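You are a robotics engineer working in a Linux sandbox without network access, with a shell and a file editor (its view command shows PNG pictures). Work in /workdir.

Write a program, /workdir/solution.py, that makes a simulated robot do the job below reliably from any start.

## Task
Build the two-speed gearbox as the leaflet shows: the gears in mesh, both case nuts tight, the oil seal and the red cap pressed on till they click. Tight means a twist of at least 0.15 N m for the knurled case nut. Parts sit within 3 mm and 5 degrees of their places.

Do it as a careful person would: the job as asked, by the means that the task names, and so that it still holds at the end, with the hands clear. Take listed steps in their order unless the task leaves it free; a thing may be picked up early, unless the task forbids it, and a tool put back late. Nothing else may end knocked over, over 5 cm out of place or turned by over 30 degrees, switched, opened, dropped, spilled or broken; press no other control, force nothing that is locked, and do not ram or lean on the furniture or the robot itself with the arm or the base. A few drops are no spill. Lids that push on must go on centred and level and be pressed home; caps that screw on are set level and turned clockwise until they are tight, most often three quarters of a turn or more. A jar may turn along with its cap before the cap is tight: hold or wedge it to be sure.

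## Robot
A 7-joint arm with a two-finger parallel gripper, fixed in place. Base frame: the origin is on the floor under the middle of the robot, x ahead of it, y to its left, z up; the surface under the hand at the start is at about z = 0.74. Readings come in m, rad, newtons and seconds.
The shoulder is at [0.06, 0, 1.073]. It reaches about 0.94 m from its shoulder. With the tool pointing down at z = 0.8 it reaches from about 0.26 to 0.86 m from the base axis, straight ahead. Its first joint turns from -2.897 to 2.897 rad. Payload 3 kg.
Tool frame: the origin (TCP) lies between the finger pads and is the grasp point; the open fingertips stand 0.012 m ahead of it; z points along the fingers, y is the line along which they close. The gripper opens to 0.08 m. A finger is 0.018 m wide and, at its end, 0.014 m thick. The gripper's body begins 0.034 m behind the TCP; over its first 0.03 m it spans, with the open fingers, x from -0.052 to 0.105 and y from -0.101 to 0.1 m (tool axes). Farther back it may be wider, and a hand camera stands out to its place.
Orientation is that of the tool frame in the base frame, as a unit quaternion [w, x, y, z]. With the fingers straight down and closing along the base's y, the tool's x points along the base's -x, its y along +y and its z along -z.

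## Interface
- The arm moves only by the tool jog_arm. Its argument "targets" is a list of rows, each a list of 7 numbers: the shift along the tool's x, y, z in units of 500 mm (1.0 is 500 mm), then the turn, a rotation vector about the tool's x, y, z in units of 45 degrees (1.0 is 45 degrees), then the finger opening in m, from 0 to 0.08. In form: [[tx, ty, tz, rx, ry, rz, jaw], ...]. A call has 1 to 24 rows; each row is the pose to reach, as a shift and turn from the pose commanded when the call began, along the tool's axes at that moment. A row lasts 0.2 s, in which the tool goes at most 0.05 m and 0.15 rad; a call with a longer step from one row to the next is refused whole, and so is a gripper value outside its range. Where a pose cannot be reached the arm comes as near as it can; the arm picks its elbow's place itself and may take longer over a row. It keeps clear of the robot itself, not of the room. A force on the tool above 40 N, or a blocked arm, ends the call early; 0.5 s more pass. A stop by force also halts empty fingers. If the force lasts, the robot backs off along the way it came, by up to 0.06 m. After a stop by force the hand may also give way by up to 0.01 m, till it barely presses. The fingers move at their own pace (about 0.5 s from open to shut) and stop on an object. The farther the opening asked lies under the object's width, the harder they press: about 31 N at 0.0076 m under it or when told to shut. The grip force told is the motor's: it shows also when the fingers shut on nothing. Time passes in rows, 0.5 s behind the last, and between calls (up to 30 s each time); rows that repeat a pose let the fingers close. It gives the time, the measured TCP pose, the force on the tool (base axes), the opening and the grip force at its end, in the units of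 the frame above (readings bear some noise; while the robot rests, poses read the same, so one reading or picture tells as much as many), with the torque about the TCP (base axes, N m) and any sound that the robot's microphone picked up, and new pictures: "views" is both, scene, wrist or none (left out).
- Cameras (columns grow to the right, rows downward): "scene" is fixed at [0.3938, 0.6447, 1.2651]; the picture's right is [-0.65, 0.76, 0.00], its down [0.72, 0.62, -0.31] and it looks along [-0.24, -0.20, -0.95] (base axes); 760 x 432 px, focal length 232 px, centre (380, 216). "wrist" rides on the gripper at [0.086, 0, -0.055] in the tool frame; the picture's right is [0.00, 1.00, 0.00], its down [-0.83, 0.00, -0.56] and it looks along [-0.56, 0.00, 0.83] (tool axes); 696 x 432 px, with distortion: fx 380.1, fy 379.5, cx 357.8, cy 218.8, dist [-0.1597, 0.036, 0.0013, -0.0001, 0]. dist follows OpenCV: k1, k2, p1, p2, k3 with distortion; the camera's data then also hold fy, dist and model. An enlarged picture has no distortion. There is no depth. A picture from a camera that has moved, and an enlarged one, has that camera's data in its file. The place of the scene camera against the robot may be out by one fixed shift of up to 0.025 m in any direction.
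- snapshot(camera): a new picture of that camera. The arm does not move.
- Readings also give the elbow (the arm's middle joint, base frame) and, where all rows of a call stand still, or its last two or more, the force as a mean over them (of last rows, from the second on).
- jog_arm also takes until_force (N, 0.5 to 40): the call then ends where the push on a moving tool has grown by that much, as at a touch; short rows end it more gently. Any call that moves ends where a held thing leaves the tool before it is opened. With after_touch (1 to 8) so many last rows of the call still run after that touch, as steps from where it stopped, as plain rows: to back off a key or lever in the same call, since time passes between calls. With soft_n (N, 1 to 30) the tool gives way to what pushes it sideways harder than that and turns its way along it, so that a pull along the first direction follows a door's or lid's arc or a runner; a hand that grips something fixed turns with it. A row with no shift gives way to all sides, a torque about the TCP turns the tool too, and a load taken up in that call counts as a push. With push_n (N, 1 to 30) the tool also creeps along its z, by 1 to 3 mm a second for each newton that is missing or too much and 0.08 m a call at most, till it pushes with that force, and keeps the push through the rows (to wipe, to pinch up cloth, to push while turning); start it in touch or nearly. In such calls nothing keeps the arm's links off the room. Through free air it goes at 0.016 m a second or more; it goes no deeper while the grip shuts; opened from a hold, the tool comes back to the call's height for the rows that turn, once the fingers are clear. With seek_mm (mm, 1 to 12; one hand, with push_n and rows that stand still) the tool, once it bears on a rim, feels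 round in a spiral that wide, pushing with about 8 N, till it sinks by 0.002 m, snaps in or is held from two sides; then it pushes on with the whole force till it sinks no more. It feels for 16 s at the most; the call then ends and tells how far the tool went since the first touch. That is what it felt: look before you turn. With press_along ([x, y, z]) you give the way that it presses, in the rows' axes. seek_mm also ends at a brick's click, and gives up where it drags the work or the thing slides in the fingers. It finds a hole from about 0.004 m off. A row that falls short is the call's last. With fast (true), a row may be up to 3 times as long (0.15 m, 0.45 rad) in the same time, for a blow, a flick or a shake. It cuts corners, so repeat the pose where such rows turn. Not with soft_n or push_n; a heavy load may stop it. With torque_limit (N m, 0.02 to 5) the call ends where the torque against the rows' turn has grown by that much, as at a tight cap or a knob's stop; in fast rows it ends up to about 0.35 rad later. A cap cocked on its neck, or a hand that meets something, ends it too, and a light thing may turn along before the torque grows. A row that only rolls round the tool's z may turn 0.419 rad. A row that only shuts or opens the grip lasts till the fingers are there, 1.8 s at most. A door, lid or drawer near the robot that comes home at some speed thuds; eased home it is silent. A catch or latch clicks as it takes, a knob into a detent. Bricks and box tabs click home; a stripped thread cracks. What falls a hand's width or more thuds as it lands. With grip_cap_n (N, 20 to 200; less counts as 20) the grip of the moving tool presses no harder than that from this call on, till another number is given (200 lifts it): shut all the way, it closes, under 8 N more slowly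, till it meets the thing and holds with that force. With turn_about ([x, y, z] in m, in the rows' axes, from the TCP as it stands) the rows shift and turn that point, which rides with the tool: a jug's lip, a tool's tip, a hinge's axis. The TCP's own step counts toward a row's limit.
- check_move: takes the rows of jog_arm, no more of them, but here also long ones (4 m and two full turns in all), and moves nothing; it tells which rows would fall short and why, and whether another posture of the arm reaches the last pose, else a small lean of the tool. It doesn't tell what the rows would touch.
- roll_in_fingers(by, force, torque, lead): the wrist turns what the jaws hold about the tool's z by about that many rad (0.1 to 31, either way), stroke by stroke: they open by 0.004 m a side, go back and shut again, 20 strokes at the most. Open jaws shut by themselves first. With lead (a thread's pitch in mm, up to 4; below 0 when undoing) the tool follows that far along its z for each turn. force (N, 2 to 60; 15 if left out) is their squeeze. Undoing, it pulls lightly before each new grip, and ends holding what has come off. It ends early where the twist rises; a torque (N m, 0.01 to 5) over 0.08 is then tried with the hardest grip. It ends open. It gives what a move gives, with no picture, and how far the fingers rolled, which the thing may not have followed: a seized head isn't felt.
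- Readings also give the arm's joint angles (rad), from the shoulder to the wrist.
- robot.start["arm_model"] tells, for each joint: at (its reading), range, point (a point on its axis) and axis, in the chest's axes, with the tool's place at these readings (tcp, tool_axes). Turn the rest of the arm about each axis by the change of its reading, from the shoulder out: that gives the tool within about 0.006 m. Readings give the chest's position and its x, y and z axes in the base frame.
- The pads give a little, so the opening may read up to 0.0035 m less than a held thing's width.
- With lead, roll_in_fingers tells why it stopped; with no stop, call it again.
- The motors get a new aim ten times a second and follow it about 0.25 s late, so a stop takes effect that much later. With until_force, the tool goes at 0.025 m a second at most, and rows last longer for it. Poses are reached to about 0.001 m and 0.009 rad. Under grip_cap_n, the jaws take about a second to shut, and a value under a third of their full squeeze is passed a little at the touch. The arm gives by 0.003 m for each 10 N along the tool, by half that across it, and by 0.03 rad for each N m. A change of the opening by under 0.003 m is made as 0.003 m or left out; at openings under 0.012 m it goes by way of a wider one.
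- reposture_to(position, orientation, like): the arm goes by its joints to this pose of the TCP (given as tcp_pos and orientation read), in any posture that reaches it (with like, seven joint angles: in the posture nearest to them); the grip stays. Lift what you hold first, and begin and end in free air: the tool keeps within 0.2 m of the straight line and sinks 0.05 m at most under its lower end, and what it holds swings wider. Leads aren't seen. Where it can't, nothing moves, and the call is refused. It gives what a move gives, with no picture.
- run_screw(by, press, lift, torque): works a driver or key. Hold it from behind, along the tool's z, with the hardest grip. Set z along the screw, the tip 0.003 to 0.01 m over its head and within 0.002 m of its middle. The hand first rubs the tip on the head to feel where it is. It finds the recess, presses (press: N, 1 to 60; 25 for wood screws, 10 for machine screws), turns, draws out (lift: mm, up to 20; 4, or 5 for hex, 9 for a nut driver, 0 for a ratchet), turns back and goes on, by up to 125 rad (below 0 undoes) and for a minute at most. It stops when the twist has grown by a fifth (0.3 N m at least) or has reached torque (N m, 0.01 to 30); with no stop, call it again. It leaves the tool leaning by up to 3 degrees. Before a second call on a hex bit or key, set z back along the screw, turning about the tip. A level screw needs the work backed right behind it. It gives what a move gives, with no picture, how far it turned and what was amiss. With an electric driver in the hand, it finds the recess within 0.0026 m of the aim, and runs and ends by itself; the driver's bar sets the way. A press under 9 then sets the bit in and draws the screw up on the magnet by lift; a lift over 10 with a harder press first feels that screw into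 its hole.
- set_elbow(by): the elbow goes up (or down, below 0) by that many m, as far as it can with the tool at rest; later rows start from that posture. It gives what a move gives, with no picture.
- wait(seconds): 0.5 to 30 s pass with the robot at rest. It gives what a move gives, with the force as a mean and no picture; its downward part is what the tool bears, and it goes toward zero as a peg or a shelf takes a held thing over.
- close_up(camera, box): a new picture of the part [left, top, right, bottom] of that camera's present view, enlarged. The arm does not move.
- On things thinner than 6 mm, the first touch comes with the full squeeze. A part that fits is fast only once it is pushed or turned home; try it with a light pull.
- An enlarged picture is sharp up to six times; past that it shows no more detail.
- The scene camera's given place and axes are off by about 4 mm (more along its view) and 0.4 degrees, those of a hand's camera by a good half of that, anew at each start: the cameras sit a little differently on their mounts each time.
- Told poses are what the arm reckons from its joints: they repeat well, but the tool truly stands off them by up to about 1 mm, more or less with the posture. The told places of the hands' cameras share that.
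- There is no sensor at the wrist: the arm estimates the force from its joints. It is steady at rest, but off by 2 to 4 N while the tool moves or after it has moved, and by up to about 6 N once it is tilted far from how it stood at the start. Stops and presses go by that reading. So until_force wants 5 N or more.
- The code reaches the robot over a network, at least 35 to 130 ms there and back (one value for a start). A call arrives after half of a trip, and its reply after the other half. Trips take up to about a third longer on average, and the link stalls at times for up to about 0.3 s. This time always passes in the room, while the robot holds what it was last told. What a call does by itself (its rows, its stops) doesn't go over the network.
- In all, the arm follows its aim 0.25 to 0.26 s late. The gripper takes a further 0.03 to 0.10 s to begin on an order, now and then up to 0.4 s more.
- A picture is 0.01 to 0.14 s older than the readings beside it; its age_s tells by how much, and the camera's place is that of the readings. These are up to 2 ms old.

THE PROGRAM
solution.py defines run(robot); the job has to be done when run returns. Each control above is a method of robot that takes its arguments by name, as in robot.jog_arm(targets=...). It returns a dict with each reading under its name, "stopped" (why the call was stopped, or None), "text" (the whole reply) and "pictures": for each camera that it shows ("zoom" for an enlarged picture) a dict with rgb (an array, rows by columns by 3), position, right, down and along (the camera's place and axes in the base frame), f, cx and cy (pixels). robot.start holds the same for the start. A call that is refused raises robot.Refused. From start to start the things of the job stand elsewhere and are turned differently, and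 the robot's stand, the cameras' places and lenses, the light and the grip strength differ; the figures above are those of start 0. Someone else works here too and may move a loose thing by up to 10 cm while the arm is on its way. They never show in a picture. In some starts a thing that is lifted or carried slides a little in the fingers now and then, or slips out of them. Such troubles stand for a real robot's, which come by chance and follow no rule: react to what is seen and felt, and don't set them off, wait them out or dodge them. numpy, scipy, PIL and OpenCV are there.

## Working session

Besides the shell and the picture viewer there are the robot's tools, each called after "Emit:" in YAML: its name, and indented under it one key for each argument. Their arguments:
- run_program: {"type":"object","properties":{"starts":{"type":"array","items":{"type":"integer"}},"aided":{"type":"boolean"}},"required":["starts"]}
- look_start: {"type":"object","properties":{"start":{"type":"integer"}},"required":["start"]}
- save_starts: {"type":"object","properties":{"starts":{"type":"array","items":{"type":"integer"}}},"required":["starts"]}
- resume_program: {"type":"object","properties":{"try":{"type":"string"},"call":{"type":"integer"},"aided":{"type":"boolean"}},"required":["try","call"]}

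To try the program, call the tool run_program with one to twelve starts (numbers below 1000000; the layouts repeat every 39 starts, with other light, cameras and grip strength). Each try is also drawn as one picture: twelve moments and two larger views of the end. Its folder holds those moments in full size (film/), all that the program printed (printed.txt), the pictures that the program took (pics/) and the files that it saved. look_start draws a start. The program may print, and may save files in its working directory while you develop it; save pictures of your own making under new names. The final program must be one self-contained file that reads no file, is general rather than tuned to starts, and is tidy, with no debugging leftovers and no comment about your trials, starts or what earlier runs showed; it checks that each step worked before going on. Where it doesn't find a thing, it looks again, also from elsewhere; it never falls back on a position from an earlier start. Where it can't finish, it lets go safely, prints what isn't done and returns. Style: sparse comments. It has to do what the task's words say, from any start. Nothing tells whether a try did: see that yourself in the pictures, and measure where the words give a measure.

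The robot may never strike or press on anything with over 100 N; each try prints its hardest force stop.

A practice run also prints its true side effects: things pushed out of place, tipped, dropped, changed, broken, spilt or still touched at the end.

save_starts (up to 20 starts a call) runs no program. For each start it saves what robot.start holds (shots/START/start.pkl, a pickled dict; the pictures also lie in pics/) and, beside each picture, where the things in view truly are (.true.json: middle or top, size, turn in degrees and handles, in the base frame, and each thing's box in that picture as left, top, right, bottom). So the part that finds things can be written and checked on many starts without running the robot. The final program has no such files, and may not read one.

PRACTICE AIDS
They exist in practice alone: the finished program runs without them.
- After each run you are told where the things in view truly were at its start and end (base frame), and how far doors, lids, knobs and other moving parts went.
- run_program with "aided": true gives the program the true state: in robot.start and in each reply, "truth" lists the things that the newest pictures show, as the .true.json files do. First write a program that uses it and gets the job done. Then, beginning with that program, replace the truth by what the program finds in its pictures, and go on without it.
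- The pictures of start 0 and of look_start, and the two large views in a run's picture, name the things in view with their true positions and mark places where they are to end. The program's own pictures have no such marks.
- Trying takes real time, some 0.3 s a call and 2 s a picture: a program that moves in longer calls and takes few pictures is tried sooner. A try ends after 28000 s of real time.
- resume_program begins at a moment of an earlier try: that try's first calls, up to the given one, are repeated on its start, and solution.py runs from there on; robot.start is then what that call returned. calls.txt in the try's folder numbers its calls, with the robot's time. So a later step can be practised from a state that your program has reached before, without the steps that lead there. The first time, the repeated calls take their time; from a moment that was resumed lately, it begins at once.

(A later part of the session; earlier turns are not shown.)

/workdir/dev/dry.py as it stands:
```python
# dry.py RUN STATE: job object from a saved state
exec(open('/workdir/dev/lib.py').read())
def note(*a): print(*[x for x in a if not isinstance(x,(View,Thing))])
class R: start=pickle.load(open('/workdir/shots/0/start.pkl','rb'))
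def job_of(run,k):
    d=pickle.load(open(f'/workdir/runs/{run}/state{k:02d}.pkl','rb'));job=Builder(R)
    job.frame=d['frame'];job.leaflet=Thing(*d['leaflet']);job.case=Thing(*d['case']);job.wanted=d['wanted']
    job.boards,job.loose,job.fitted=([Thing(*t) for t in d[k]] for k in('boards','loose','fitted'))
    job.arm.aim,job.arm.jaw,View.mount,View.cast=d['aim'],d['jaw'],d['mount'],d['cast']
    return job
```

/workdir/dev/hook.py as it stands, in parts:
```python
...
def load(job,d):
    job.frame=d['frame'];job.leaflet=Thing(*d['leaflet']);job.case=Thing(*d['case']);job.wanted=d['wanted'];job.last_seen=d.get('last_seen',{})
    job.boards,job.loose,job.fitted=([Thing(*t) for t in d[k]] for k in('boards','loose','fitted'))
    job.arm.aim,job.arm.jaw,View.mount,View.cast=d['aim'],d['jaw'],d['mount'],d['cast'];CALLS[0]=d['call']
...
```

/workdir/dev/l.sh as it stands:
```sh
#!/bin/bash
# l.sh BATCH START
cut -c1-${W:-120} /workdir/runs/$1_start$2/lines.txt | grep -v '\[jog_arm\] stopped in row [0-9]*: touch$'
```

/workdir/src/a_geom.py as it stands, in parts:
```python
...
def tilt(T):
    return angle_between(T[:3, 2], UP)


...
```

```bash
cd /workdir && dev/l.sh 030 7 | tail -n +51 | head -50; echo; dev/l.sh 030 3 | head -40; cat dev/see.py
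```

```text
170 case#24  0.61 0.45 1.58 -0.26 | 0.0 0.0 -0.1
170 TROUBLE the bearing sits badly in the fingers
173 TROUBLE the bearing sits badly in the fingers
177 held#25 bearing 0.86 -0.31 -0.19 0.24 | -0.2 0.2 -0.1
180 set down bearing 0.27 0.49
185 inspect#26 bearing 0.82 [ 436.7 -396.4  753.9] tilt 0
187 inspect#27 bearing 0.83 [ 436.6 -396.6  753.9] tilt 0
189 inspect#28 bearing 0.85 [ 436.6 -396.7  753.9] tilt 0
191 inspect#29 bearing 0.84 [ 436.7 -397.   753.9] tilt 0
194 gripped bearing 30.40 32 33.70
195   [jog_arm] stopped in row 4: the held thing left the tool; the commanded pose is now the measured one | stopped in 
195 TROUBLE stopped in row 4: the held thing left the tool; the commanded pose is now the measured one
202 survey 1 1 [('bearing', 0)] missing 0
204 inspect#30 bearing 0.82 [ 436.8 -397.   753.9] tilt 0
206 inspect#31 bearing 0.85 [ 436.6 -397.2  753.9] tilt 0
209 gripped bearing 30.20 32 34.60
211   [jog_arm] stopped in row 13: the held thing left the tool; the commanded pose is now the measured one | stopped in
211 TROUBLE stopped in row 13: the held thing left the tool; the commanded pose is now the measured one
Traceback (most recent call last):
  File "solution.py", line 1824, in run
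    save(job,k);job.fit_in(SEATS[k])
                ~~~~~~~~~~^^^^^^^^^^
  File "solution.py", line 1752, in fit_in
    raise Trouble(f"the {seat.name} is not fitted")
<run_path>.Trouble: the bearing is not fitted


rss 394
14 calibrated 0.61 -0.67 -0.58 2.74 | 0.0 -0.2 -0.1
44 survey 15 20 [('small brass gear', 13), ('bearing', 20), ('nut', 56)] missing 0
44 ==== state 0 bearing t=67 cpu=23
46 inspect#0 bearing 0.83 [-57.3 556.9 754.1] tilt 0
49 gripped bearing 30.00 32 35.50
53 held#1 bearing 0.80 -0.03 0.42 0.93 | -0.1 0.4 -1.2
54 case#2  0.65 0.49 0.30 0.49 | -0.0 0.0 -0.0
54 TROUBLE the bearing sits badly in the fingers
57 TROUBLE the bearing sits badly in the fingers
61 held#3 bearing 0.85 0.18 0.13 0.13 | 0.1 -0.2 -0.6
64 set down bearing 0.16 0.26
69 inspect#4 bearing 0.84 [400.8 486.6 754.1] tilt 0
72 gripped bearing 30.00 32 36.00
75 held#5 bearing 0.80 0.08 0.06 0.66 | 0.0 0.1 -0.1
76 case#6  0.64 -0.10 0.13 0.64 | -0.0 0.0 0.0
79 lower bearing 31.20 32.48 [0.  0.4 0. ] [0.3, -0.7, 2.7] 30.00
80 lower bearing 27.00 29.58 [0.  0.4 0. ] [2.7, -0.5, 4.3] 30.00
85 case#7  0.66 -0.03 -0.04 0.42 | 0.0 0.0 0.0
86 fitted#8 bearing 0.88 -19.67 0.09 30.35 | 0.6 0.2 -165.6
86 ==== state 1 bearing t=153 cpu=29
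88 inspect#9 bearing 0.75 [ 20.1 457.4 752.8] tilt 34
90 inspect#10 bearing 0.77 [ 19.2 457.4 752.8] tilt 35
93 gripped bearing 30.60 32 35.40
96 held#11 bearing 0.76 -0.18 0.52 1.03 | -0.2 0.0 0.5
97 case#12  0.62 0.10 0.03 0.78 | -0.0 0.0 0.0
97 TROUBLE the bearing sits badly in the fingers
100 TROUBLE the bearing sits badly in the fingers
104 held#13 bearing 0.84 1.22 -0.09 0.76 | -0.1 -0.6 -0.7
107 set down bearing 0.18 0.57
112 inspect#14 bearing 0.83 [381.6 508.  754.1] tilt 0
114 inspect#15 bearing 0.82 [381.3 508.  754.1] tilt 0
117 gripped bearing 30.00 32 36.00
120 held#16 bearing 0.84 0.30 -0.28 0.62 | 0.2 0.0 1.6
121 case#17  0.61 -0.14 0.18 0.79 | 0.0 0.0 -0.0
121 TROUBLE the bearing sits badly in the fingers
124 TROUBLE the bearing sits badly in the fingers
128 held#18 bearing 0.85 0.13 -0.17 0.14 | -0.1 -0.2 0.6
131 set down bearing 0.27 0.23
136 inspect#19 bearing 0.83 [361.5 509.  754.1] tilt 0
exec(open('/workdir/dev/lib.py').read())
# see.py run idx,idx|what [size] [cols] [nodraw]
L=getlog(sys.argv[1]);sel=sys.argv[2];size=int(sys.argv[3]) if len(sys.argv)>3 else 300;cols=int(sys.argv[4]) if len(sys.argv)>4 else 5
idx=[int(x) for x in sel.split(',')] if sel[0].isdigit() else [i for i,e in enumerate(L) if e['what'] in sel.split(',')]
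ims=[]
for i in idx:
    e=L[i];v=use(e);sh=SHAPES[e['name']]
    k=size/(2*(sh.extent+5)*v.scale(apply(e['pose'],sh.middle)))
    ims.append(draw(v,[(sh,e['pose'])] if len(sys.argv)<6 else [],k,(apply(e['pose'],sh.middle),sh.extent+5,size)))
mont(ims,cols,'/workdir/v/m1.png',[f"{i} {L[i]['what']} {L[i]['text'][:22]}" for i in idx])
```

```bash
cd /workdir && cat src/g_plan.py src/c_parts.py
```

```text
# ---------------------------------------------------------------- room for the hand

@functools.cache
def hand_boxes(opening):
    """The hand as boxes in the tool frame: their low and high corners, and points all over them."""
    half = opening / 2
    finger = [((-9, half, -2), (9, half + 14.5, TIP)), ((-10, half + 1, -14), (10, half + 20, -2)), ((-10.5, half + 2, -34), (10.5, half + 27, -14))]
    boxes = finger + [((a[0], -b[1], a[2]), (b[0], -a[1], b[2])) for a, b in finger] + [
        ((-19, -101, -100), (19, 101, -34)), ((-52, -22, -100), (-19, 22, -45.5)), ((19, -17, -100), (70, 17, -68)),
        ((70, -17, -100), (102.7, 17, -57)), ((84, -17, -57), (95, 17, -50)), ((-55, -55, -260), (55, 55, -100))]
    low, high = np.array(boxes, float).transpose(1, 0, 2)
    shares = np.array(list(itertools.product((0, 0.5, 1), (0, 0.5, 1), (0, 1))))
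    return low, high, (low[:, None] + shares * (high - low)[:, None]).reshape(-1, 3)


def clearance(tool, opening, things, most=6.0):
    """The least gap between the hand and the things, up to most."""
    low, high, corners = hand_boxes(round(opening))
    for thing in things:
        relative = inv(tool) @ thing.pose
        middle = apply(relative, thing.shape.middle)
        if thing.name != "leaflet" and np.maximum(low - middle, middle - high).max(1).min() > thing.shape.extent + most:
            continue
        if thing.shape.solid(apply(inv(relative), corners), -12.0 if thing.name == "leaflet" else 0.0).any():
            return -1.0
        points = apply(relative, thing.shape.skin)
        points = points[(points[:, 2] < TIP + most) & (np.abs(points[:, :2]).max(1) < 110), None]
        most = np.maximum(low - points, points - high).max(-1).min(initial=most)
    return most


def headroom(tool, opening, boards):
    """The height of the hand's lowest point over the table or a board."""
    corners = apply(tool, hand_boxes(round(opening))[2])
    return float((corners[:, 2] - ground(boards, corners, 1.5)).min())


@dataclass
class Grip:
    """A tool pose in a part's frame, with the width held and the opening on the way there."""
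    local: np.ndarray
    width: float
    opening: float
    cost: float


def bearing_length(local, kind, at):
    """How much of the part's side lies on the finger pads."""
    heights = np.linspace(*kind.span, 41)
    line = apply(inv(local), np.c_[np.tile(at, (41, 1)), heights])
    return np.ptp(heights) * np.mean((np.abs(line[:, 0]) < 8.8) & (line[:, 2] < TIP - 0.3) & (line[:, 2] > -7))


def grips_on(part, boards, pitches, heights):
    """Grips that the arm reaches and that clear the ground; pitches are against the part's axis."""
    kind = KINDS[part.name]
    for (at, yaw, width), pitch, height in itertools.product(kind.grips, pitches, heights):
        local = hand((*at, height), yaw, pitch)
        tool = part.pose @ local
        if tool[2, 2] > -0.55 or abs(tool[2, 1]) > 0.45 or not reachable(tool):
            continue
        lift = max(0.0, 1.1 - headroom(tool, width + 8, boards))
        local = inv(part.pose) @ shifted(tool, lift * UP)
        length = bearing_length(local, kind, at)
        if length >= min(3.2, 0.9 * np.ptp(kind.span)) and abs(apply(inv(local), (*at, height))[1]) < 1.2:
            yield Grip(local, width, width, 0.15 * lift + 3 * abs(tool[2, 1]) + 4 / min(length, 8))


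def with_opening(grip, part, things, boards):
    """The grip with the widest opening that is clear on the way down, or None."""
    tool = part.pose @ grip.local
    for spare in (12, 8, 5):
        opening = min(80.0, grip.width + spare)
        gap = min(clearance(tool @ pose((0, 0, -back)), opening, things) for back in (0, 25))
        if gap > 1.0 and headroom(tool, opening, boards) > 0.6 and clearance(tool, opening, [part]) > 0.3:
            return Grip(grip.local, grip.width, opening, grip.cost + 0.25 * (6 - gap) + 0.06 * (12 - spare))
    return None


# ---------------------------------------------------------------- the things of the job

TABLE, BOARD = 740.0, 749.0
LEAFLET_SLOPE = np.radians(58)
MAIN, LAY = (-19.5, 0), (19.5, 0)
STUDS, DOWEL_HOLES = ((58, 0), (-58, 0)), ((18, -46), (-28, 46))
OUTLINE = Round(32, 20)
SHAFT_FOOT = [Piece(CIRCLE, turned(0, 9, 6, 1)), Piece(CIRCLE, turned(9, 11, 9, 0.4, 0.4)),
              Piece(HEXAGON, [(11, 6.5), (42.7, 6.5), (44.5, 5.2)], drawn=[0, 1])]

PLANK = block(150, 150, 9, 0, 9, drawn=[1])
CASE_BODY = [block(80, 75, 9, 4, 12, drawn=[1]), block(42, 6.5, 0.1, 11, 12.1, (0, -66), drawn=[1]),
             Piece(Round(31.4, 19.4), turned(27.5, 44, 32.9, 0, 0.5))]
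CASE_STUDS = [Piece(CIRCLE, turned(44, 95, 3, 0, 1), at) for at in STUDS]


def cover(z):
    return [Piece(OUTLINE, turned(z, z + 36, 32, 0, 1)), Piece(Round(19.5), turned(z + 36, z + 47, 17, 0, 0.9)),
            Piece(CIRCLE, turned(z + 42, z + 47, 11.2, 0, -0.8), MAIN, hole=True), bore(z + 25, z + 42, 6.3, 0, at=MAIN),
            *[bore(z, z + 36, 3.3, 0.5, at=at) for at in STUDS]]


SHAPES = {
    "board": Shape([PLANK], 6.0),
    "holder board": Shape([PLANK, *[block(3, 55, 0.1, 9, 17, (x, -72)) for x in (-102, -42)],
                           *[block(14, 14, 2, 9, 19, (x, -35)) for x in (45, 108)],
                           *[block(12, 12, 2, 9, 19, (x, 110)) for x in (50, 109)],
                           *[Piece(CIRCLE, turned(9, 19, 2.6), (x, 38)) for x in (48, 109)]], 3.0),
    "gear board": Shape([PLANK, *[block(3, 17.5, 0.1, 9, 17, (x, -6)) for x in (62, 76.5)]], 3.0),
    "leaflet": Shape([block(208, 260, 0.1, -90, 0, (0, 260), drawn=[1])], 8.0),
    "case": Shape([*CASE_BODY, Piece(Round(31.1, 19.1), turned(30, 44, 20.9, 0, -0.5), hole=True),
                   *[Piece(CIRCLE, turned(30, 35, 20.45, 0, 0.4), at) for at in (MAIN, LAY)],
                   *[Piece(CIRCLE, turned(30, 35, 16.2, 0, -0.95), at, hole=True) for at in (MAIN, LAY)],
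                   *[Piece(CIRCLE, turned(34, 44, 4.15, 0, -0.8), at, hole=True) for at in DOWEL_HOLES],
                   *CASE_STUDS], 2.0),
    "closed case": Shape(CASE_BODY + cover(45.5) + CASE_STUDS, 2.0),
    "bearing": Shape(ring(16, 10, 0.65, 6.2, 0.9) + [Piece(CIRCLE, turned(0, 10, r)) for r in (13.1, 8.9)]
                     + [bore(0, 10, 6.2, 0.9)], 1.0),
    "lay shaft": Shape(SHAFT_FOOT + [Piece(CIRCLE, turned(43, 57, 6, 0, 1.4), drawn=[1, 2])], 1.0),
    "main shaft": Shape(SHAFT_FOOT + [Piece(CIRCLE, turned(43, 66.9, 6, 0, 0.6), drawn=[1, 2]),
                                      Piece(HEXAGON, [(66.9, 5), (74.4, 5), (75.8, 3.5)], drawn=[0, 1]),
                                      Piece(CIRCLE, turned(75, 82, 4, 0, 1), drawn=[1, 2])], 1.0),
    "large gear": Shape(gear(26, 7.8, CIRCLE), 0.8),
    "pinion": Shape(gear(13, 6.75, HEXAGON), 0.8),
    "large brass gear": Shape(gear(22, 7.8, CIRCLE), 0.8),
    "small brass gear": Shape(gear(17, 6.75, HEXAGON), 0.8),
    "selector ring": Shape([Piece(CIRCLE, turned(0, 3.6, 16, 0.4, 0.4)), Piece(CIRCLE, turned(3.6, 8.4, 12.5)),
                            Piece(CIRCLE, turned(8.4, 12, 16, 0.4, 0.4)), bore(0, 12, 6.75, 0.8, HEXAGON)], 1.0),
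    "spacer": Shape(ring(11, 12, 0.45, 7.8, 0.7), 1.0),
    "washer": Shape(ring(13, 2, 0, 7.8, 0), 1.0),
    "dowel": Shape([Piece(CIRCLE, turned(0, 22, 4, 0.8, 0.8))], 0.7),
    "gasket": Shape([Piece(OUTLINE, turned(0, 1.5, 32)), bore(0, 1.5, 20, 0, OUTLINE),
                     *[bore(0, 1.5, 3.6, 0, at=at) for at in STUDS], *[bore(0, 1.5, 4.5, 0, at=at) for at in DOWEL_HOLES]], 1.5),
    "cover": Shape(cover(0), 1.5),
    "nut": Shape([Piece(CIRCLE, turned(0, 4.3, 6.5)), Piece(CIRCLE, turned(4.3, 12.8, 10.95, 0, 0.5)), bore(0, 12.8, 3.35, 0.4)], 1.0),
    "seal": Shape(ring(10.95, 8, 0.7, 6.25, 0.35), 1.0),
    "sprocket": Shape([Piece(Teeth(12, 25.9, [(0, 1.3), (3.5, 2), (5.3, 3.3), (6, 5)], 0.5), turned(2.4, 5.7, 25.9)),
                       Piece(CIRCLE, turned(0, 8, 13, 0.5, 0.5)), bore(0, 8, 5.25, 0.8, HEXAGON)], 0.8),
    "cap": Shape([Piece(CIRCLE, turned(0, 8.2, 8.7, 0.35)), Piece(CIRCLE, turned(8.2, 12.5, 9, 0, 1.6)), bore(-1, 8.2, 4.2, 0)], 1.0),
}


TIPPED = ((17, 10), (34, 14))
ROLLING = ((17, 8), (35, 12), (55, 12), (90, 24))
TUMBLING = ROLLING + ((125, 12), (145, 12), (163, 8))


def around(width, count=24, first=0.0):
    """Grips across a part's axis: the middle of each, the camera's side and the width held."""
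    return [((0, 0), first + 2 * PI * k / count, width) for k in range(count)]


def along_band():
    spots = [((x, y), 0.0) for x in (-6, 8, 15, 22) for y in (-46, 46)]
    spots += [((32 + 26 * np.cos(a), side * (20 + 26 * np.sin(a))), side * a + PI / 2) for a in (1.05, 1.3) for side in (1, -1)]
    return [(at, turn + half, 12.5) for at, turn in spots for half in (0, PI)]


@dataclass
class Kind:
    """How a part looks, may lie and is held."""
    colours: tuple
    leans: tuple            # (degrees, directions to try)
    grips: list
    tip: float              # height of the fingertips over the part's foot
    span: tuple             # the heights between which the fingers may bear on it
    period: float = 0.0     # the turn after which its outline repeats
    phases: int = 1
    count: int = 1
    raised: float = 0.0     # height of its rest over the board
    sided: bool = False     # has a right way up


KINDS = {
    "bearing": Kind(("blue", "grey"), TIPPED, around(32), 5.5, (0.7, 9.3), count=2),
    "lay shaft": Kind(("grey",), ((92, 40),), around(13, 6), 25, (12, 42), PI / 3, 4, sided=True),
    "main shaft": Kind(("grey",), ((91, 48),), around(12), 46, (45, 66), PI / 3, 4, raised=1, sided=True),
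    "large gear": Kind(("grey",), TIPPED, around(55.7, 26), 2, (0, 9), 2 * PI / 26, 3),
    "pinion": Kind(("grey",), TIPPED, around(29.5, 26, PI / 2), 4, (0, 9), 2 * PI / 13, 5),
    "selector ring": Kind(("grey",), ROLLING, around(32), 1.5, (0.4, 11.6), PI / 3, 2),
    "spacer": Kind(("bronze",), ROLLING, around(22), 3, (0.5, 11.5)),
    "small brass gear": Kind(("brass",), TIPPED, around(37.7, 34, PI / 2), 2, (0, 9), 2 * PI / 17, 4),
    "large brass gear": Kind(("brass",), TIPPED, around(47.6, 22), 4, (0, 9), 2 * PI / 22, 3),
    "washer": Kind(("grey",), TIPPED, around(26), -2.5, (0, 2), raised=8),
    "dowel": Kind(("brass",), ((65, 16), (90, 24)), around(8), 11, (0.8, 21.2), count=2),
    "gasket": Kind(("green",), (), along_band(), -2.5, (0, 1.5), 2 * PI, 72, raised=8, sided=True),
    "cover": Kind(("grey",), (), around(34, 2), 37.5, (37, 46), 2 * PI, 72, sided=True),
    "nut": Kind(("grey",), TUMBLING, around(22), 5, (4.4, 12.6), count=2, sided=True),
    "seal": Kind(("deep green", "green"), ROLLING, around(22), 2, (0.7, 7.3)),
    "sprocket": Kind(("grey",), TIPPED, around(51.6, 12), 1.2, (2.4, 5.7), PI / 6, 4),
    "cap": Kind(("red",), TUMBLING, around(18), 2, (0, 10.8), sided=True),
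}


class Thing:
    def __init__(self, name, T):
        self.name, self.shape, self.pose = name, SHAPES[name], T

    @property
    def middle(self):
        return apply(self.pose, self.shape.middle)

    @property
    def skin(self):
        return apply(self.pose, self.shape.skin)
```

```bash
cd /workdir && python3 - <<'E'
import numpy as np
np.set_printoptions(precision=2,suppress=True,linewidth=170)
J=np.load('runs/030_start7/joints.npy');print(J.shape)
for r in J:
    if r[0] in (36,39,42,47,56,59,62,65,70,73,76,77,92,99,100,101,115,116,117,166,169,194,195,209,211): print(r[:8],r[8:11]*1000)
for s in (1,3,7,8):
    J=np.load(f'runs/030_start{s}/joints.npy');print(s,J[:,1:8].min(0),J[:,1:8].max(0))
E
python3 dev/see.py 030_start7 5,6,7,8,10,11,14,15,22,23,25,29,31 260 5
```

```text
(150, 15)
[39.    0.1   0.56 -0.02  2.18  0.03  0.4  -3.24] [608.4  43.5 766.2]
[47.   -0.06  0.33 -0.18  2.58  0.24  0.24 -2.55] [ 477.5 -126.8  786.1]
[59.    0.05  0.39  0.    2.72  0.   -0.12  1.41] [469.7  19.8 762.6]
[65.    1.62 -0.76 -2.54  2.56 -0.07 -0.57 -0.71] [ 417.8 -356.2  769.6]
[73.    1.68 -0.61 -2.56  2.28 -0.8   0.45  0.17] [ 420.4 -357.   766.6]
[99.    1.66 -0.62 -2.54  2.28 -0.83  0.46  0.15] [ 419.4 -358.   766.7]
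[100.     1.62  -0.58  -2.5    2.3   -0.79   0.48   0.13] [ 419.5 -357.9  782.1]
[101.     1.45  -0.37  -2.26   2.38  -0.53   0.58  -0.01] [ 421.7 -348.4  863.6]
[115.     1.53  -0.68  -2.42   2.26  -0.95   0.54  -0.09] [ 418.5 -358.6  766.3]
[116.     1.51  -0.64  -2.39   2.28  -0.89   0.55  -0.12] [ 418.6 -357.9  782.6]
[117.     1.4   -0.05  -1.79   2.62  -0.1    0.52   0.48] [ 462.1 -160.6  886.7]
[166.     1.28  -0.62  -2.35   2.5   -1.21   0.46  -0.56] [ 333.8 -318.1  757.5]
[194.    -0.23   0.66  -0.52   2.15   0.68   0.5   -1.48] [ 436.5 -397.5  766.9]
[195.    -0.21   0.62  -0.55   2.17   0.65   0.52  -1.46] [ 436.3 -397.6  782.7]
[209.    -0.26   0.65  -0.5    2.15   0.65   0.49  -1.29] [ 436.7 -397.4  766. ]
[211.     0.57   0.02  -0.9    2.62   0.02   0.51   0.51] [ 469.9 -141.1  886.7]
1 [-1.71 -0.88 -0.19  0.99 -1.08  0.14 -3.39] [1.17 0.93 2.24 2.93 0.89 2.05 2.03]
3 [-0.98 -0.53 -1.05  1.24 -2.7  -0.58 -3.03] [2.07 1.72 2.57 2.79 2.34 1.75 2.08]
7 [-0.26 -0.88 -2.6   0.99 -1.21 -0.57 -3.25] [2.42 0.67 0.01 2.87 0.77 1.83 1.68]
8 [-1.96 -0.91 -0.93  0.75 -2.46 -0.03 -3.17] [0.55 1.51 1.26 3.   0.81 1.92 1.82]
```

View /workdir/v/m1.png

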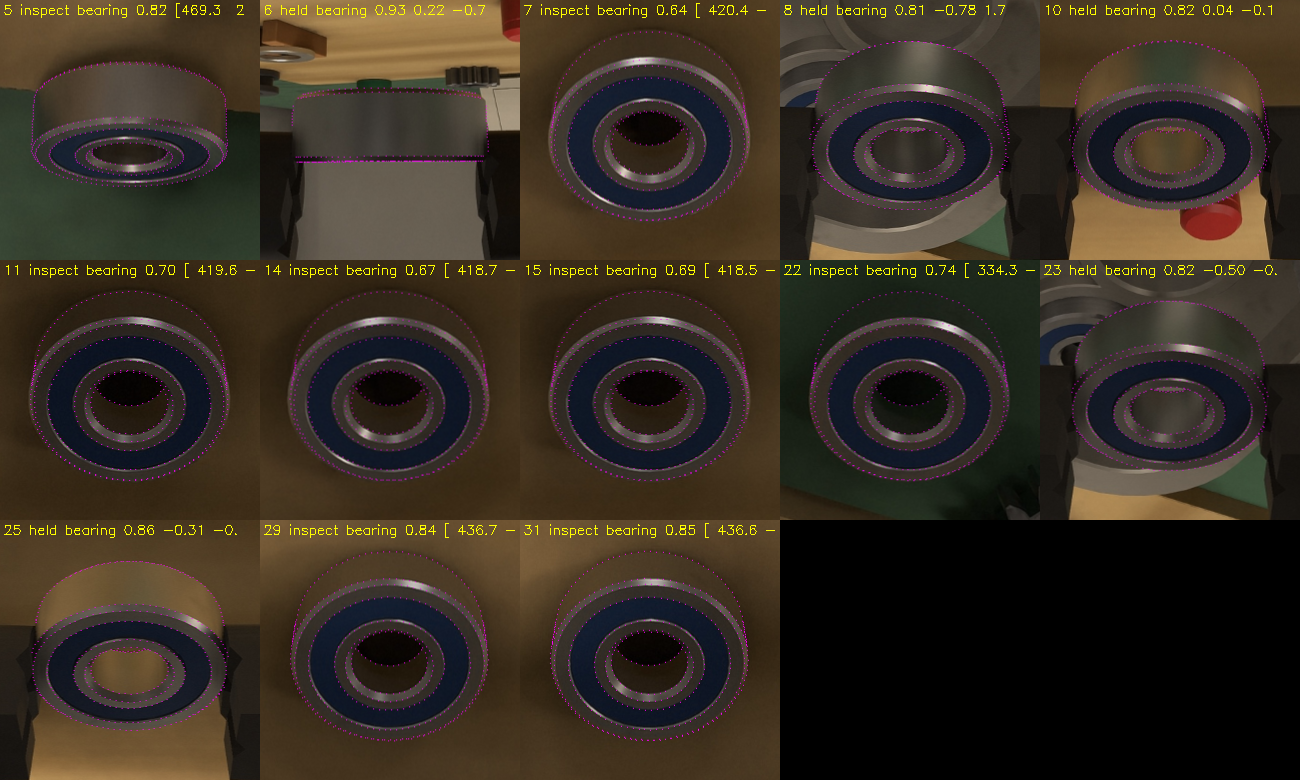

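```bash
cd /workdir && for f in runs/0[23]*/lines.txt; do n=$(grep -c "TROUBLE.*left the tool" $f); g=$(grep -c " gripped " $f); [ $g -gt 0 ] && echo -n "$(basename $(dirname $f)):$n/$g "; done; echo; dev/l.sh 030 3 | grep -v "case#" | awk '/state 13/,0' | head -70
```

```text
020_start6:0/17 023_start6:0/1 024_start6:0/1 027_start6:0/5 028_start0:1/17 028_start10:0/19 028_start11:0/16 028_start12:0/18 028_start2:1/4 028_start4:0/18 028_start7:0/8 030_start1:0/2 030_start3:0/18 030_start7:4/8 030_start8:0/19 
395 ==== state 13 gasket t=646 cpu=82
398 inspect#90 gasket 0.71 [-207.8  453.2  757.8] tilt 0
400 inspect#91 gasket 0.77 [-209.3  453.   757.9] tilt 0
403 gripped gasket 10.80 12.50 36.40
406 held#92 gasket 0.78 0.72 -0.12 0.60 | -0.0 -0.1 0.0
407 TROUBLE the gasket sits badly in the fingers
409 TROUBLE the gasket sits badly in the fingers
411 TROUBLE in recover there is no way to set the gasket down
421 survey 1 1 [('gasket', 0)] missing 0
423 inspect#94 gasket 0.81 [399.1 466.4 749.8] tilt 0
423 nudge gasket [12. 30.  0.]
430 survey 1 1 [('gasket', 0)] missing 0
432 inspect#95 gasket 0.78 [398.8 466.  749.8] tilt 0
432 nudge gasket [12. 30.  0.]
434   [jog_arm] out of reach, approached as far as the arm can: row 4 (row 4: joint 2, 7 at its end (1 is at the shoulde
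434 TROUBLE a pose is out of reach
438 inspect#96 gasket 0.72 [400.3 465.6 749.9] tilt 0
438 nudge gasket [23. 23.  0.]
439   [jog_arm] out of reach, approached as far as the arm can: row 9 (row 9: joint 6 at its end (1 is at the shoulder);
439 TROUBLE a pose is out of reach
443 inspect#97 gasket 0.84 [399.3 465.6 749.8] tilt 0
443 nudge gasket [23. 23.  0.]
445   [jog_arm] out of reach, approached as far as the arm can: row 4 (row 4: joint 6 at its end (1 is at the shoulder);
445 TROUBLE a pose is out of reach
449 inspect#98 gasket 0.81 [398.9 466.1 749.7] tilt 0
449 nudge gasket [30. 12.  0.]
451   [jog_arm] out of reach, approached as far as the arm can: row 5 (row 5: joint 6 at its end (1 is at the shoulder);
455 survey 1 1 [('gasket', 0)] missing 0
457 inspect#99 gasket 0.74 [399.1 465.5 749.6] tilt 0
457 nudge gasket [12. 30.  0.]
464 survey 1 1 [('gasket', 0)] missing 0
466 inspect#100 gasket 0.79 [398.9 466.  749.8] tilt 0
466 nudge gasket [ 0. 32.  0.]
473 survey 1 1 [('gasket', 10)] missing 0
475 inspect#101 gasket 0.78 [398.9 470.5 749.8] tilt 0
475 nudge gasket [ 30. -12.   0.]
482 survey 1 1 [('gasket', 0)] missing 0
484 inspect#102 gasket 0.83 [399.1 470.1 749.8] tilt 0
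484 nudge gasket [ 30. -12.   0.]
492 survey 1 1 [('gasket', 0)] missing 0
494 inspect#103 gasket 0.81 [398.4 470.5 749.8] tilt 0
494 nudge gasket [30. 12.  0.]
501 survey 1 1 [('gasket', 7)] missing 0
503 inspect#104 gasket 0.76 [398.1 470.1 749.8] tilt 0
503 nudge gasket [30. 12.  0.]
507 TROUBLE the gasket could not be taken
511 survey 1 1 [('gasket', 9)] missing 0
513 inspect#105 gasket 0.74 [399.1 470.8 749.8] tilt 0
513 nudge gasket [ 30. -12.   0.]
520 survey 1 1 [('gasket', 0)] missing 0
522 inspect#106 gasket 0.81 [399.2 470.8 749.7] tilt 0
522 nudge gasket [12. 30.  0.]
529 survey 1 1 [('gasket', 0)] missing 0
531 inspect#107 gasket 0.77 [399.1 470.7 749.8] tilt 0
531 nudge gasket [12. 30.  0.]
538 survey 1 1 [('gasket', 0)] missing 0
540 inspect#108 gasket 0.78 [399.5 471.  749.8] tilt 0
540 nudge gasket [30. 12.  0.]
547 survey 1 1 [('gasket', 7)] missing 0
549 inspect#109 gasket 0.77 [400.6 471.5 749.8] tilt 0
549 nudge gasket [ 30. -12.   0.]
556 survey 1 1 [('gasket', 0)] missing 0
558 inspect#110 gasket 0.82 [400.3 471.2 749.8] tilt 0
558 nudge gasket [30. 12.  0.]
565 survey 1 1 [('gasket', 8)] missing 0
568 inspect#111 gasket 0.67 [402.  471.4 749.7] tilt 0
568 nudge gasket [12. 30.  0.]
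573 TROUBLE the gasket could not be taken
577 survey 1 1 [('gasket', 0)] missing 0
579 inspect#112 gasket 0.78 [401.8 471.6 749.8] tilt 0
```

```bash
cd /workdir && W=170 dev/l.sh 030 8 | grep -v "case#" | awk '/state 13/,0' | head -40; dev/l.sh 030 8 | grep -c TROUBLE;  dev/l.sh 030 3 | grep TROUBLE | cut -d' ' -f2- | sort | uniq -c
```

```text
354 ==== state 13 gasket t=588 cpu=85
356 inspect#84 gasket 0.19 [421.5 104.9 754.4] tilt 3
358 survey 1 1 [('gasket', 0)] missing 0
360 inspect#85 gasket 0.45 [431.   92.4 752.7] tilt 4
362 inspect#86 gasket 0.76 [432.9  89.5 757.9] tilt 0
364 inspect#87 gasket 0.77 [433.2  89.3 757.8] tilt 0
367 gripped gasket 11.20 12.50 32.90
370 held#88 gasket 0.68 1.11 0.16 0.01 | -0.1 0.1 -0.2
375 lower gasket 61.70 61.35 [0.7 0.1 0. ] [0.2, 0.2, -0.2] 11.20
381 fitted#91 gasket 0.66 0.20 0.21 44.01 | 0.6 0.0 -0.1
381 ==== state 14 cover t=631 cpu=90
383 inspect#92 cover 0.64 [579.7  87.2 772.6] tilt 0
386 gripped cover 33.80 34 33.00
389 held#93 cover 0.73 0.54 0.37 -0.02 | -0.4 0.2 0.3
395 lower cover 45.20 46.04 [0.9 0.4 0. ] [-3.1, -0.9, -3.7] 33.70
400 fitted#96 cover 0.63 -0.24 0.49 45.87 | 0.1 0.4 0.1
400 ==== state 15 nut t=664 cpu=91
402 inspect#97 nut 0.76 [ 501.9 -142.6  749.5] tilt 48
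405 gripped nut 21.10 22 33.00
408 held#98 nut 0.83 0.56 -0.49 -0.16 | -0.9 0.3 0.1
411 set down nut 11.42 55.28
415 inspect#99 nut 0.77 [608.   89.9 755.3] tilt 0
417 inspect#100 nut 0.72 [608.   90.2 755.4] tilt 0
420 gripped nut 21.10 22 33.10
423 held#101 nut 0.85 0.13 -0.40 -0.22 | 0.1 0.1 0.3
427 lower nut 88.70 88.71 [ 0.6 -0.1  0. ] [1.9, 0.0, 0.1] 21.10
432 fitted#104 nut 0.81 58.73 -0.37 86.45 | 0.3 0.3 30.1
437 TROUBLE a move was refused (row 1 steps farther than a row can; nothing moved)
442 fitted#106 nut 0.82 58.08 -0.95 86.74 | 0.0 -0.1 28.6
446 TROUBLE a move was refused (row 1 steps farther than a row can; nothing moved)
451 fitted#108 nut 0.37 56.90 0.46 88.29 | -0.8 0.8 29.8
454 fitted#110 nut 0.27 58.08 0.29 89.35 | -0.6 0.1 31.1
458 fitted#112 nut 0.49 58.53 0.45 87.51 | -1.9 0.0 31.2
463 TROUBLE a move was refused (row 1 steps farther than a row can; nothing moved)
468 fitted#114 nut 0.80 58.12 -0.86 86.70 | 0.1 0.1 28.9
472 TROUBLE a move was refused (row 1 steps farther than a row can; nothing moved)
477 fitted#116 nut 0.81 58.23 -1.00 86.67 | 0.0 -0.0 29.6
481 TROUBLE a move was refused (row 1 steps farther than a row can; nothing moved)
486 fitted#118 nut 0.81 58.12 -0.95 86.68 | 0.1 -0.1 28.8
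490 TROUBLE a move was refused (row 1 steps farther than a row can; nothing moved)
6
      3 TROUBLE a pose is out of reach
      1 TROUBLE in recover there is no way to set the gasket down
      8 TROUBLE the bearing sits badly in the fingers
      3 TROUBLE the gasket could not be taken
      2 TROUBLE the gasket sits badly in the fingers
```

```bash
cd /workdir && python3 - <<'E'
exec(open('dev/dry.py').read())
job=job_of('030_start1',0)
for t in job.loose: print(t.name,t.middle,np.degrees(tilt(t.pose)).round())
E
ls runs/030_start1/pics | head -60 | grep png | tr '\n' ' '; grep -n "def screw_down" -A42 bak/src_01/i_build.py | head -60
```

```text
cover [290.5  790.11 770.24] 6.0
gasket [176.24 595.51 757.74] 0.0
large gear [519.41 151.65 753.49] 0.0
large brass gear [623.69 328.15 753.5 ] 0.0
bearing [262.63 479.92 754.  ] 0.0
bearing [277.61 404.95 754.  ] 0.0
pinion [651.87  44.98 753.5 ] 0.0
washer [699.29 140.32 758.  ] 0.0
spacer [545.17 100.25 755.  ] 0.0
nut [442.38 570.5  755.4 ] 0.0
nut [185.89 700.68 755.4 ] 0.0
seal [711.05 195.15 753.  ] 0.0
cap [654.32 424.66 746.25] 0.0
lay shaft [288.1 546.6 777.5] 0.0
dowel [350.17 640.82 760.  ] 0.0
dowel [264.59 612.74 760.  ] 0.0
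sprocket [827.88 234.63 750.93] 22.0
small brass gear [814.08 139.62 752.04] 25.0
selector ring [698.47 361.63 752.88] 29.0
main shaft [386.93 706.68 781.  ] 0.0
000_scene.png 000_wrist.png 002_zoom.png 005_zoom.png 008_zoom.png 010_zoom.png 013_zoom.png 015_zoom.png 018_zoom.png 020_zoom.png 023_zoom.png 025_zoom.png 027_zoom.png 030_zoom.png 032_zoom.png 034_zoom.png 037_zoom.png 039_zoom.png 041_zoom.png 044_zoom.png 046_zoom.png 048_zoom.png 051_zoom.png 053_zoom.png 056_zoom.png 063_zoom.png 064_zoom.png 075_zoom.png 076_zoom.png 079_zoom.png 158:    def screw_down(self, seat, first):
159-        """Turns the nut on, stroke by stroke, till the fingers slip on it."""
160-        self.approach(self.tool_at(seat, 86, first), 6, 1.0)
161-        if self.foot() > 91:
162-            raise Trouble("the nut does not go on")
163-        start = pose(self.tool_at(seat, 87, first)[:3, 3], self.arm.aim)
164-        stroke, stops = [start @ spin(STROKE * k / 4) for k in range(5)], 0
165-        self.arm.send([start], pressing=True)
166-        for count in range(45):
167-            free = self.arm.send(stroke[1:], pressing=True, torque_limit=0.2 if stops < 2 else 1.0)
168-            stops = stops + 1 if stops >= 2 or not free else 0
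169-            note("stroke", count, free, self.arm.reply["wrist_torque"][2], self.arm.width)
170-            if stops == 4:
171-                return
172-            back = [self.arm.blend(self.arm.aim, start, k / 4) for k in (0, 1, 2, 3, 4, 4, 4)]
173-            self.arm.send(back, jaws=[27] * 6 + [0])
174-        raise Trouble("the nut does not get tight")
175-
176-    def install(self, seat):
177-        first, last, low = self.bring(seat)
178-        self.move(self.tool_at(seat, seat.entry + 3, first), step=10)
179-        if seat.name == "nut":
180-            self.screw_down(seat, first)
181-        else:
182-            if last != first:
183-                self.lower(seat, 66, first)
184-                self.move(self.tool_at(seat, 66, last))
185-            self.lower(seat, low, last)
186-        self.let_go(self.grip.width + 5)
187-        part = Thing(seat.name, pose((*seat.at, seat.z), spin(last)))
188-        self.fitted.append(part)
189-        self.wanted.remove(seat.name)
190-        if seat.press is not None:
191-            self.arm.heard = ""
192-            self.press(seat)
193-        self.arm.jaw = 80.0
194-        self.move(shifted(self.arm.aim, max(0.0, self.case.pose[2, 3] + max(140, seat.z + 65) - self.arm.aim[2, 3]) * UP), step=30)
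195-        score, T = self.inspect_fitted(part, np.arange(0, low - seat.z + 6, 2.0))
196-        part.pose = pose(part.pose[:3, 3], spin(heading(T[:3, 0])))
197-
198-    def recover(self):
199-        """Frees the hand after a trouble."""
200-        if self.held and abs(self.arm.width - self.grip.width + 1) > 4.5:
```

```bash
cd /workdir && python3 - <<'E'
import numpy as np
from scipy.spatial.transform import Rotation as R
np.set_printoptions(precision=2,suppress=True,linewidth=170)
def show(s,a,b):
    J=np.load(f'runs/030_start{s}/joints.npy');last=None
    for r in J:
        if a<=r[0]<=b and (last is None or np.abs(r[1:8]-last).max()>0.15):
            M=R.from_quat([*r[12:15],r[11]]).as_matrix();p=r[8:11]*1000-[60,0,0]
            print(int(r[0]),r[1:8],'az %.2f r %.0f z %.0f yaw %.2f tilt %.2f'%(np.arctan2(p[1],p[0]),np.hypot(*p[:2]),p[2],np.arctan2(M[1,0],M[0,0]),np.arccos(-M[2,2])));last=r[1:8]
show(7,0,72);show(7,115,196)
for s in (1,3,7,8):
    J=np.load(f'runs/030_start{s}/joints.npy');print(s,np.percentile(np.abs(J[:,3]),[25,50,75,90,100]))
E
```

```text
1 [ 0.78 -0.22 -0.35  1.93 -0.06  1.64  0.06] az 0.39 r 450 z 1200 yaw -2.75 tilt 0.22
3 [ 0.52 -0.28 -0.72  1.93 -0.15  1.65  0.15] az -0.31 r 450 z 1199 yaw 2.83 tilt 0.22
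5 [ 0.49  0.1  -0.76  2.1   0.06  1.47 -0.04] az -0.25 r 447 z 1009 yaw 2.88 tilt 0.50
7 [ 0.45 -0.12 -0.58  2.65 -0.29  0.6   1.68] az -0.14 r 420 z 916 yaw 1.57 tilt 0.10
9 [ 0.52  0.09 -0.78  2.27  0.06  1.21 -0.04] az -0.25 r 439 z 954 yaw 2.88 tilt 0.40
11 [ 0.44 -0.42 -0.98  2.62 -0.34  0.79 -1.3 ] az -0.48 r 415 z 969 yaw -2.09 tilt 0.10
13 [ 1.04 -0.26 -1.35  2.56 -0.51  0.59 -2.52] az -0.27 r 460 z 933 yaw -0.52 tilt 0.10
15 [ 1.03 -0.61 -0.52  2.87 -0.96  0.34 -2.32] az 0.65 r 413 z 1042 yaw 0.53 tilt 0.59
17 [ 1.13 -0.06 -0.71  2.41 -0.6   0.22 -2.44] az 0.47 r 574 z 1042 yaw 0.26 tilt 0.60
19 [ 0.88 -0.27 -0.79  2.56 -0.93  0.28 -2.25] az 0.17 r 518 z 1042 yaw -0.00 tilt 0.60
21 [ 0.76 -0.65 -0.2   2.81 -0.85  1.04 -1.28] az 0.33 r 355 z 1041 yaw -0.79 tilt 0.60
23 [ 0.48 -0.65 -0.38  2.77 -0.93  1.14 -1.19] az -0.16 r 359 z 1042 yaw -1.31 tilt 0.59
25 [ 0.52 -0.02 -0.49  2.24 -0.76  0.93 -1.33] az -0.11 r 543 z 1041 yaw -1.31 tilt 0.59
27 [ 0.31  0.15 -0.62  2.07 -0.65  0.86 -1.46] az -0.41 r 600 z 1042 yaw -1.57 tilt 0.60
29 [ 0.24 -0.48 -0.64  2.61 -1.07  1.   -1.28] az -0.58 r 436 z 1041 yaw -1.57 tilt 0.60
31 [ 0.18 -0.01 -0.92  2.25 -0.81  0.78 -1.5 ] az -0.85 r 565 z 1041 yaw -1.83 tilt 0.60
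33 [ 0.08  0.43 -0.73  1.84 -0.35  0.67 -1.89] az -0.65 r 693 z 1040 yaw -1.57 tilt 0.60
35 [ 0.13  0.41 -0.05  2.22  0.04  0.5  -3.21] az 0.08 r 548 z 826 yaw 0.12 tilt 0.00
41 [ 0.01  0.22 -0.27  2.6   0.17  0.34 -2.51] az -0.30 r 437 z 822 yaw -1.05 tilt 0.00
50 [ 0.    0.03 -0.29  2.61  0.02  0.5  -2.38] az -0.30 r 436 z 882 yaw -1.07 tilt 0.00
54 [ 0.06 -0.08 -0.09  2.78 -0.    0.34  0.71] az -0.03 r 406 z 886 yaw 2.40 tilt 0.11
55 [0.04 0.13 0.01 2.79 0.02 0.09 1.42] az 0.05 r 402 z 825 yaw 1.76 tilt 0.13
57 [ 0.05  0.29  0.    2.76  0.   -0.06  1.41] az 0.05 r 406 z 787 yaw 1.78 tilt 0.15
61 [ 1.61 -0.63 -2.54  2.61 -0.15 -0.52 -0.57] az -0.78 r 506 z 806 yaw 2.75 tilt 0.65
68 [ 1.39 -0.47 -2.3   2.67 -0.09 -0.38 -0.57] az -0.78 r 505 z 863 yaw 2.75 tilt 0.64
69 [ 1.76 -0.38 -2.6   2.37 -0.43  0.48 -0.09] az -0.78 r 504 z 828 yaw 2.75 tilt 0.01
71 [ 1.73 -0.52 -2.59  2.32 -0.63  0.45  0.06] az -0.78 r 507 z 790 yaw 2.75 tilt 0.01
72 [ 1.68 -0.61 -2.56  2.28 -0.8   0.45  0.17] az -0.78 r 507 z 767 yaw 2.75 tilt 0.01
115 [ 1.53 -0.68 -2.42  2.26 -0.95  0.54 -0.09] az -0.79 r 507 z 766 yaw 3.09 tilt 0.00
117 [ 1.4  -0.05 -1.79  2.62 -0.1   0.52  0.48] az -0.38 r 433 z 887 yaw 2.35 tilt 0.00
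121 [ 1.61  0.28 -1.96  2.58  0.41  0.71  0.11] az -0.38 r 433 z 936 yaw 2.36 tilt 0.00
123 [ 1.59  0.15 -1.73  2.7   0.31  0.48  0.11] az -0.19 r 407 z 878 yaw 2.62 tilt 0.00
126 [ 1.41  0.35 -1.47  2.62  0.64  0.58  0.96] az -0.16 r 424 z 878 yaw 1.57 tilt 0.01
129 [ 1.68  0.05 -1.9   2.69  0.11  0.47 -0.84] az -0.24 r 411 z 878 yaw -2.62 tilt 0.00
132 [ 1.58  0.32 -1.76  2.21 -0.2   1.32 -0.95] az -0.30 r 450 z 1046 yaw -2.36 tilt 0.60
134 [ 0.89  0.55 -1.15  1.79 -0.02  1.43 -1.06] az -0.24 r 556 z 1045 yaw -2.36 tilt 0.60
136 [ 1.42 -0.34 -1.17  2.25 -0.68  1.57 -0.51] az -0.04 r 423 z 1045 yaw -2.10 tilt 0.60
138 [ 0.99 -0.71 -0.98  2.48 -0.84  1.75 -0.36] az -0.39 r 347 z 1045 yaw -2.35 tilt 0.60
140 [ 1.56 -0.47 -1.74  1.95 -0.79  1.69 -0.46] az -0.52 r 504 z 1046 yaw -2.62 tilt 0.60
142 [ 1.81 -0.26 -1.03  2.25 -0.5   1.37 -0.55] az 0.60 r 442 z 1043 yaw -1.57 tilt 0.40
144 [ 1.34  0.58 -1.03  1.64  0.16  1.42 -1.02] az 0.43 r 602 z 1043 yaw -1.83 tilt 0.40
146 [ 1.32  0.44 -1.23  1.89  0.09  1.33 -1.01] az 0.13 r 546 z 1043 yaw -2.09 tilt 0.40
148 [ 2.42  0.65 -2.17  2.5   0.2   1.3  -1.06] az 0.20 r 362 z 1044 yaw -2.09 tilt 0.40
150 [ 2.06  0.54 -2.29  2.49  0.09  1.29 -0.92] az -0.29 r 362 z 1043 yaw -2.62 tilt 0.40
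152 [ 2.05 -0.41 -2.02  1.82 -0.55  1.54 -0.33] az -0.19 r 545 z 1043 yaw -2.62 tilt 0.40
154 [ 1.99 -0.56 -2.2   1.57 -0.62  1.62 -0.37] az -0.49 r 602 z 1043 yaw -2.88 tilt 0.39
156 [ 1.57  0.17 -2.19  2.22 -0.1   1.33 -0.61] az -0.68 r 441 z 1043 yaw 3.14 tilt 0.39
158 [ 1.59 -0.4  -2.31  1.7  -0.47  1.55 -0.35] az -0.92 r 569 z 1044 yaw 2.88 tilt 0.40
160 [ 2.1  -0.88 -2.36  0.99 -0.82  1.78 -0.68] az -0.72 r 705 z 1043 yaw -2.88 tilt 0.39
162 [ 1.09 -0.45 -2.11  2.59 -0.92  0.48 -0.61] az -0.86 r 420 z 817 yaw -2.74 tilt 0.00
164 [ 1.21 -0.56 -2.26  2.54 -1.11  0.47 -0.63] az -0.86 r 419 z 781 yaw -2.58 tilt 0.00
168 [ 0.67  0.28 -0.78  2.61  0.54  0.38  0.45] az -0.21 r 427 z 824 yaw 2.10 tilt 0.00
172 [ 0.78  0.19 -0.92  2.63  0.36  0.42  0.57] az -0.21 r 427 z 849 yaw 2.10 tilt 0.00
173 [ 0.87 -0.01 -1.08  2.64 -0.02  0.5   0.84] az -0.21 r 427 z 886 yaw 2.10 tilt 0.00
176 [-0.13  0.58 -0.64  2.18  0.64  0.56 -1.24] az -0.81 r 547 z 805 yaw 3.13 tilt 0.01
184 [ 0.06  0.62 -0.84  2.18  0.77  0.67 -0.27] az -0.81 r 547 z 825 yaw 2.08 tilt 0.01
186 [ 0.02  0.6  -0.8   2.19  0.72  0.64 -0.54] az -0.81 r 547 z 826 yaw 2.39 tilt 0.00
188 [-0.03  0.57 -0.75  2.19  0.68  0.63 -0.84] az -0.81 r 547 z 826 yaw 2.72 tilt 0.00
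190 [-0.12  0.53 -0.66  2.2   0.58  0.59 -1.37] az -0.81 r 547 z 826 yaw -2.98 tilt 0.00
1 [0.58 0.69 0.82 0.96 2.24]
3 [0.61 0.79 0.95 1.07 2.57]
7 [0.57 1.06 2.28 2.47 2.6 ]
8 [0.23 0.45 0.64 0.77 1.26]
```

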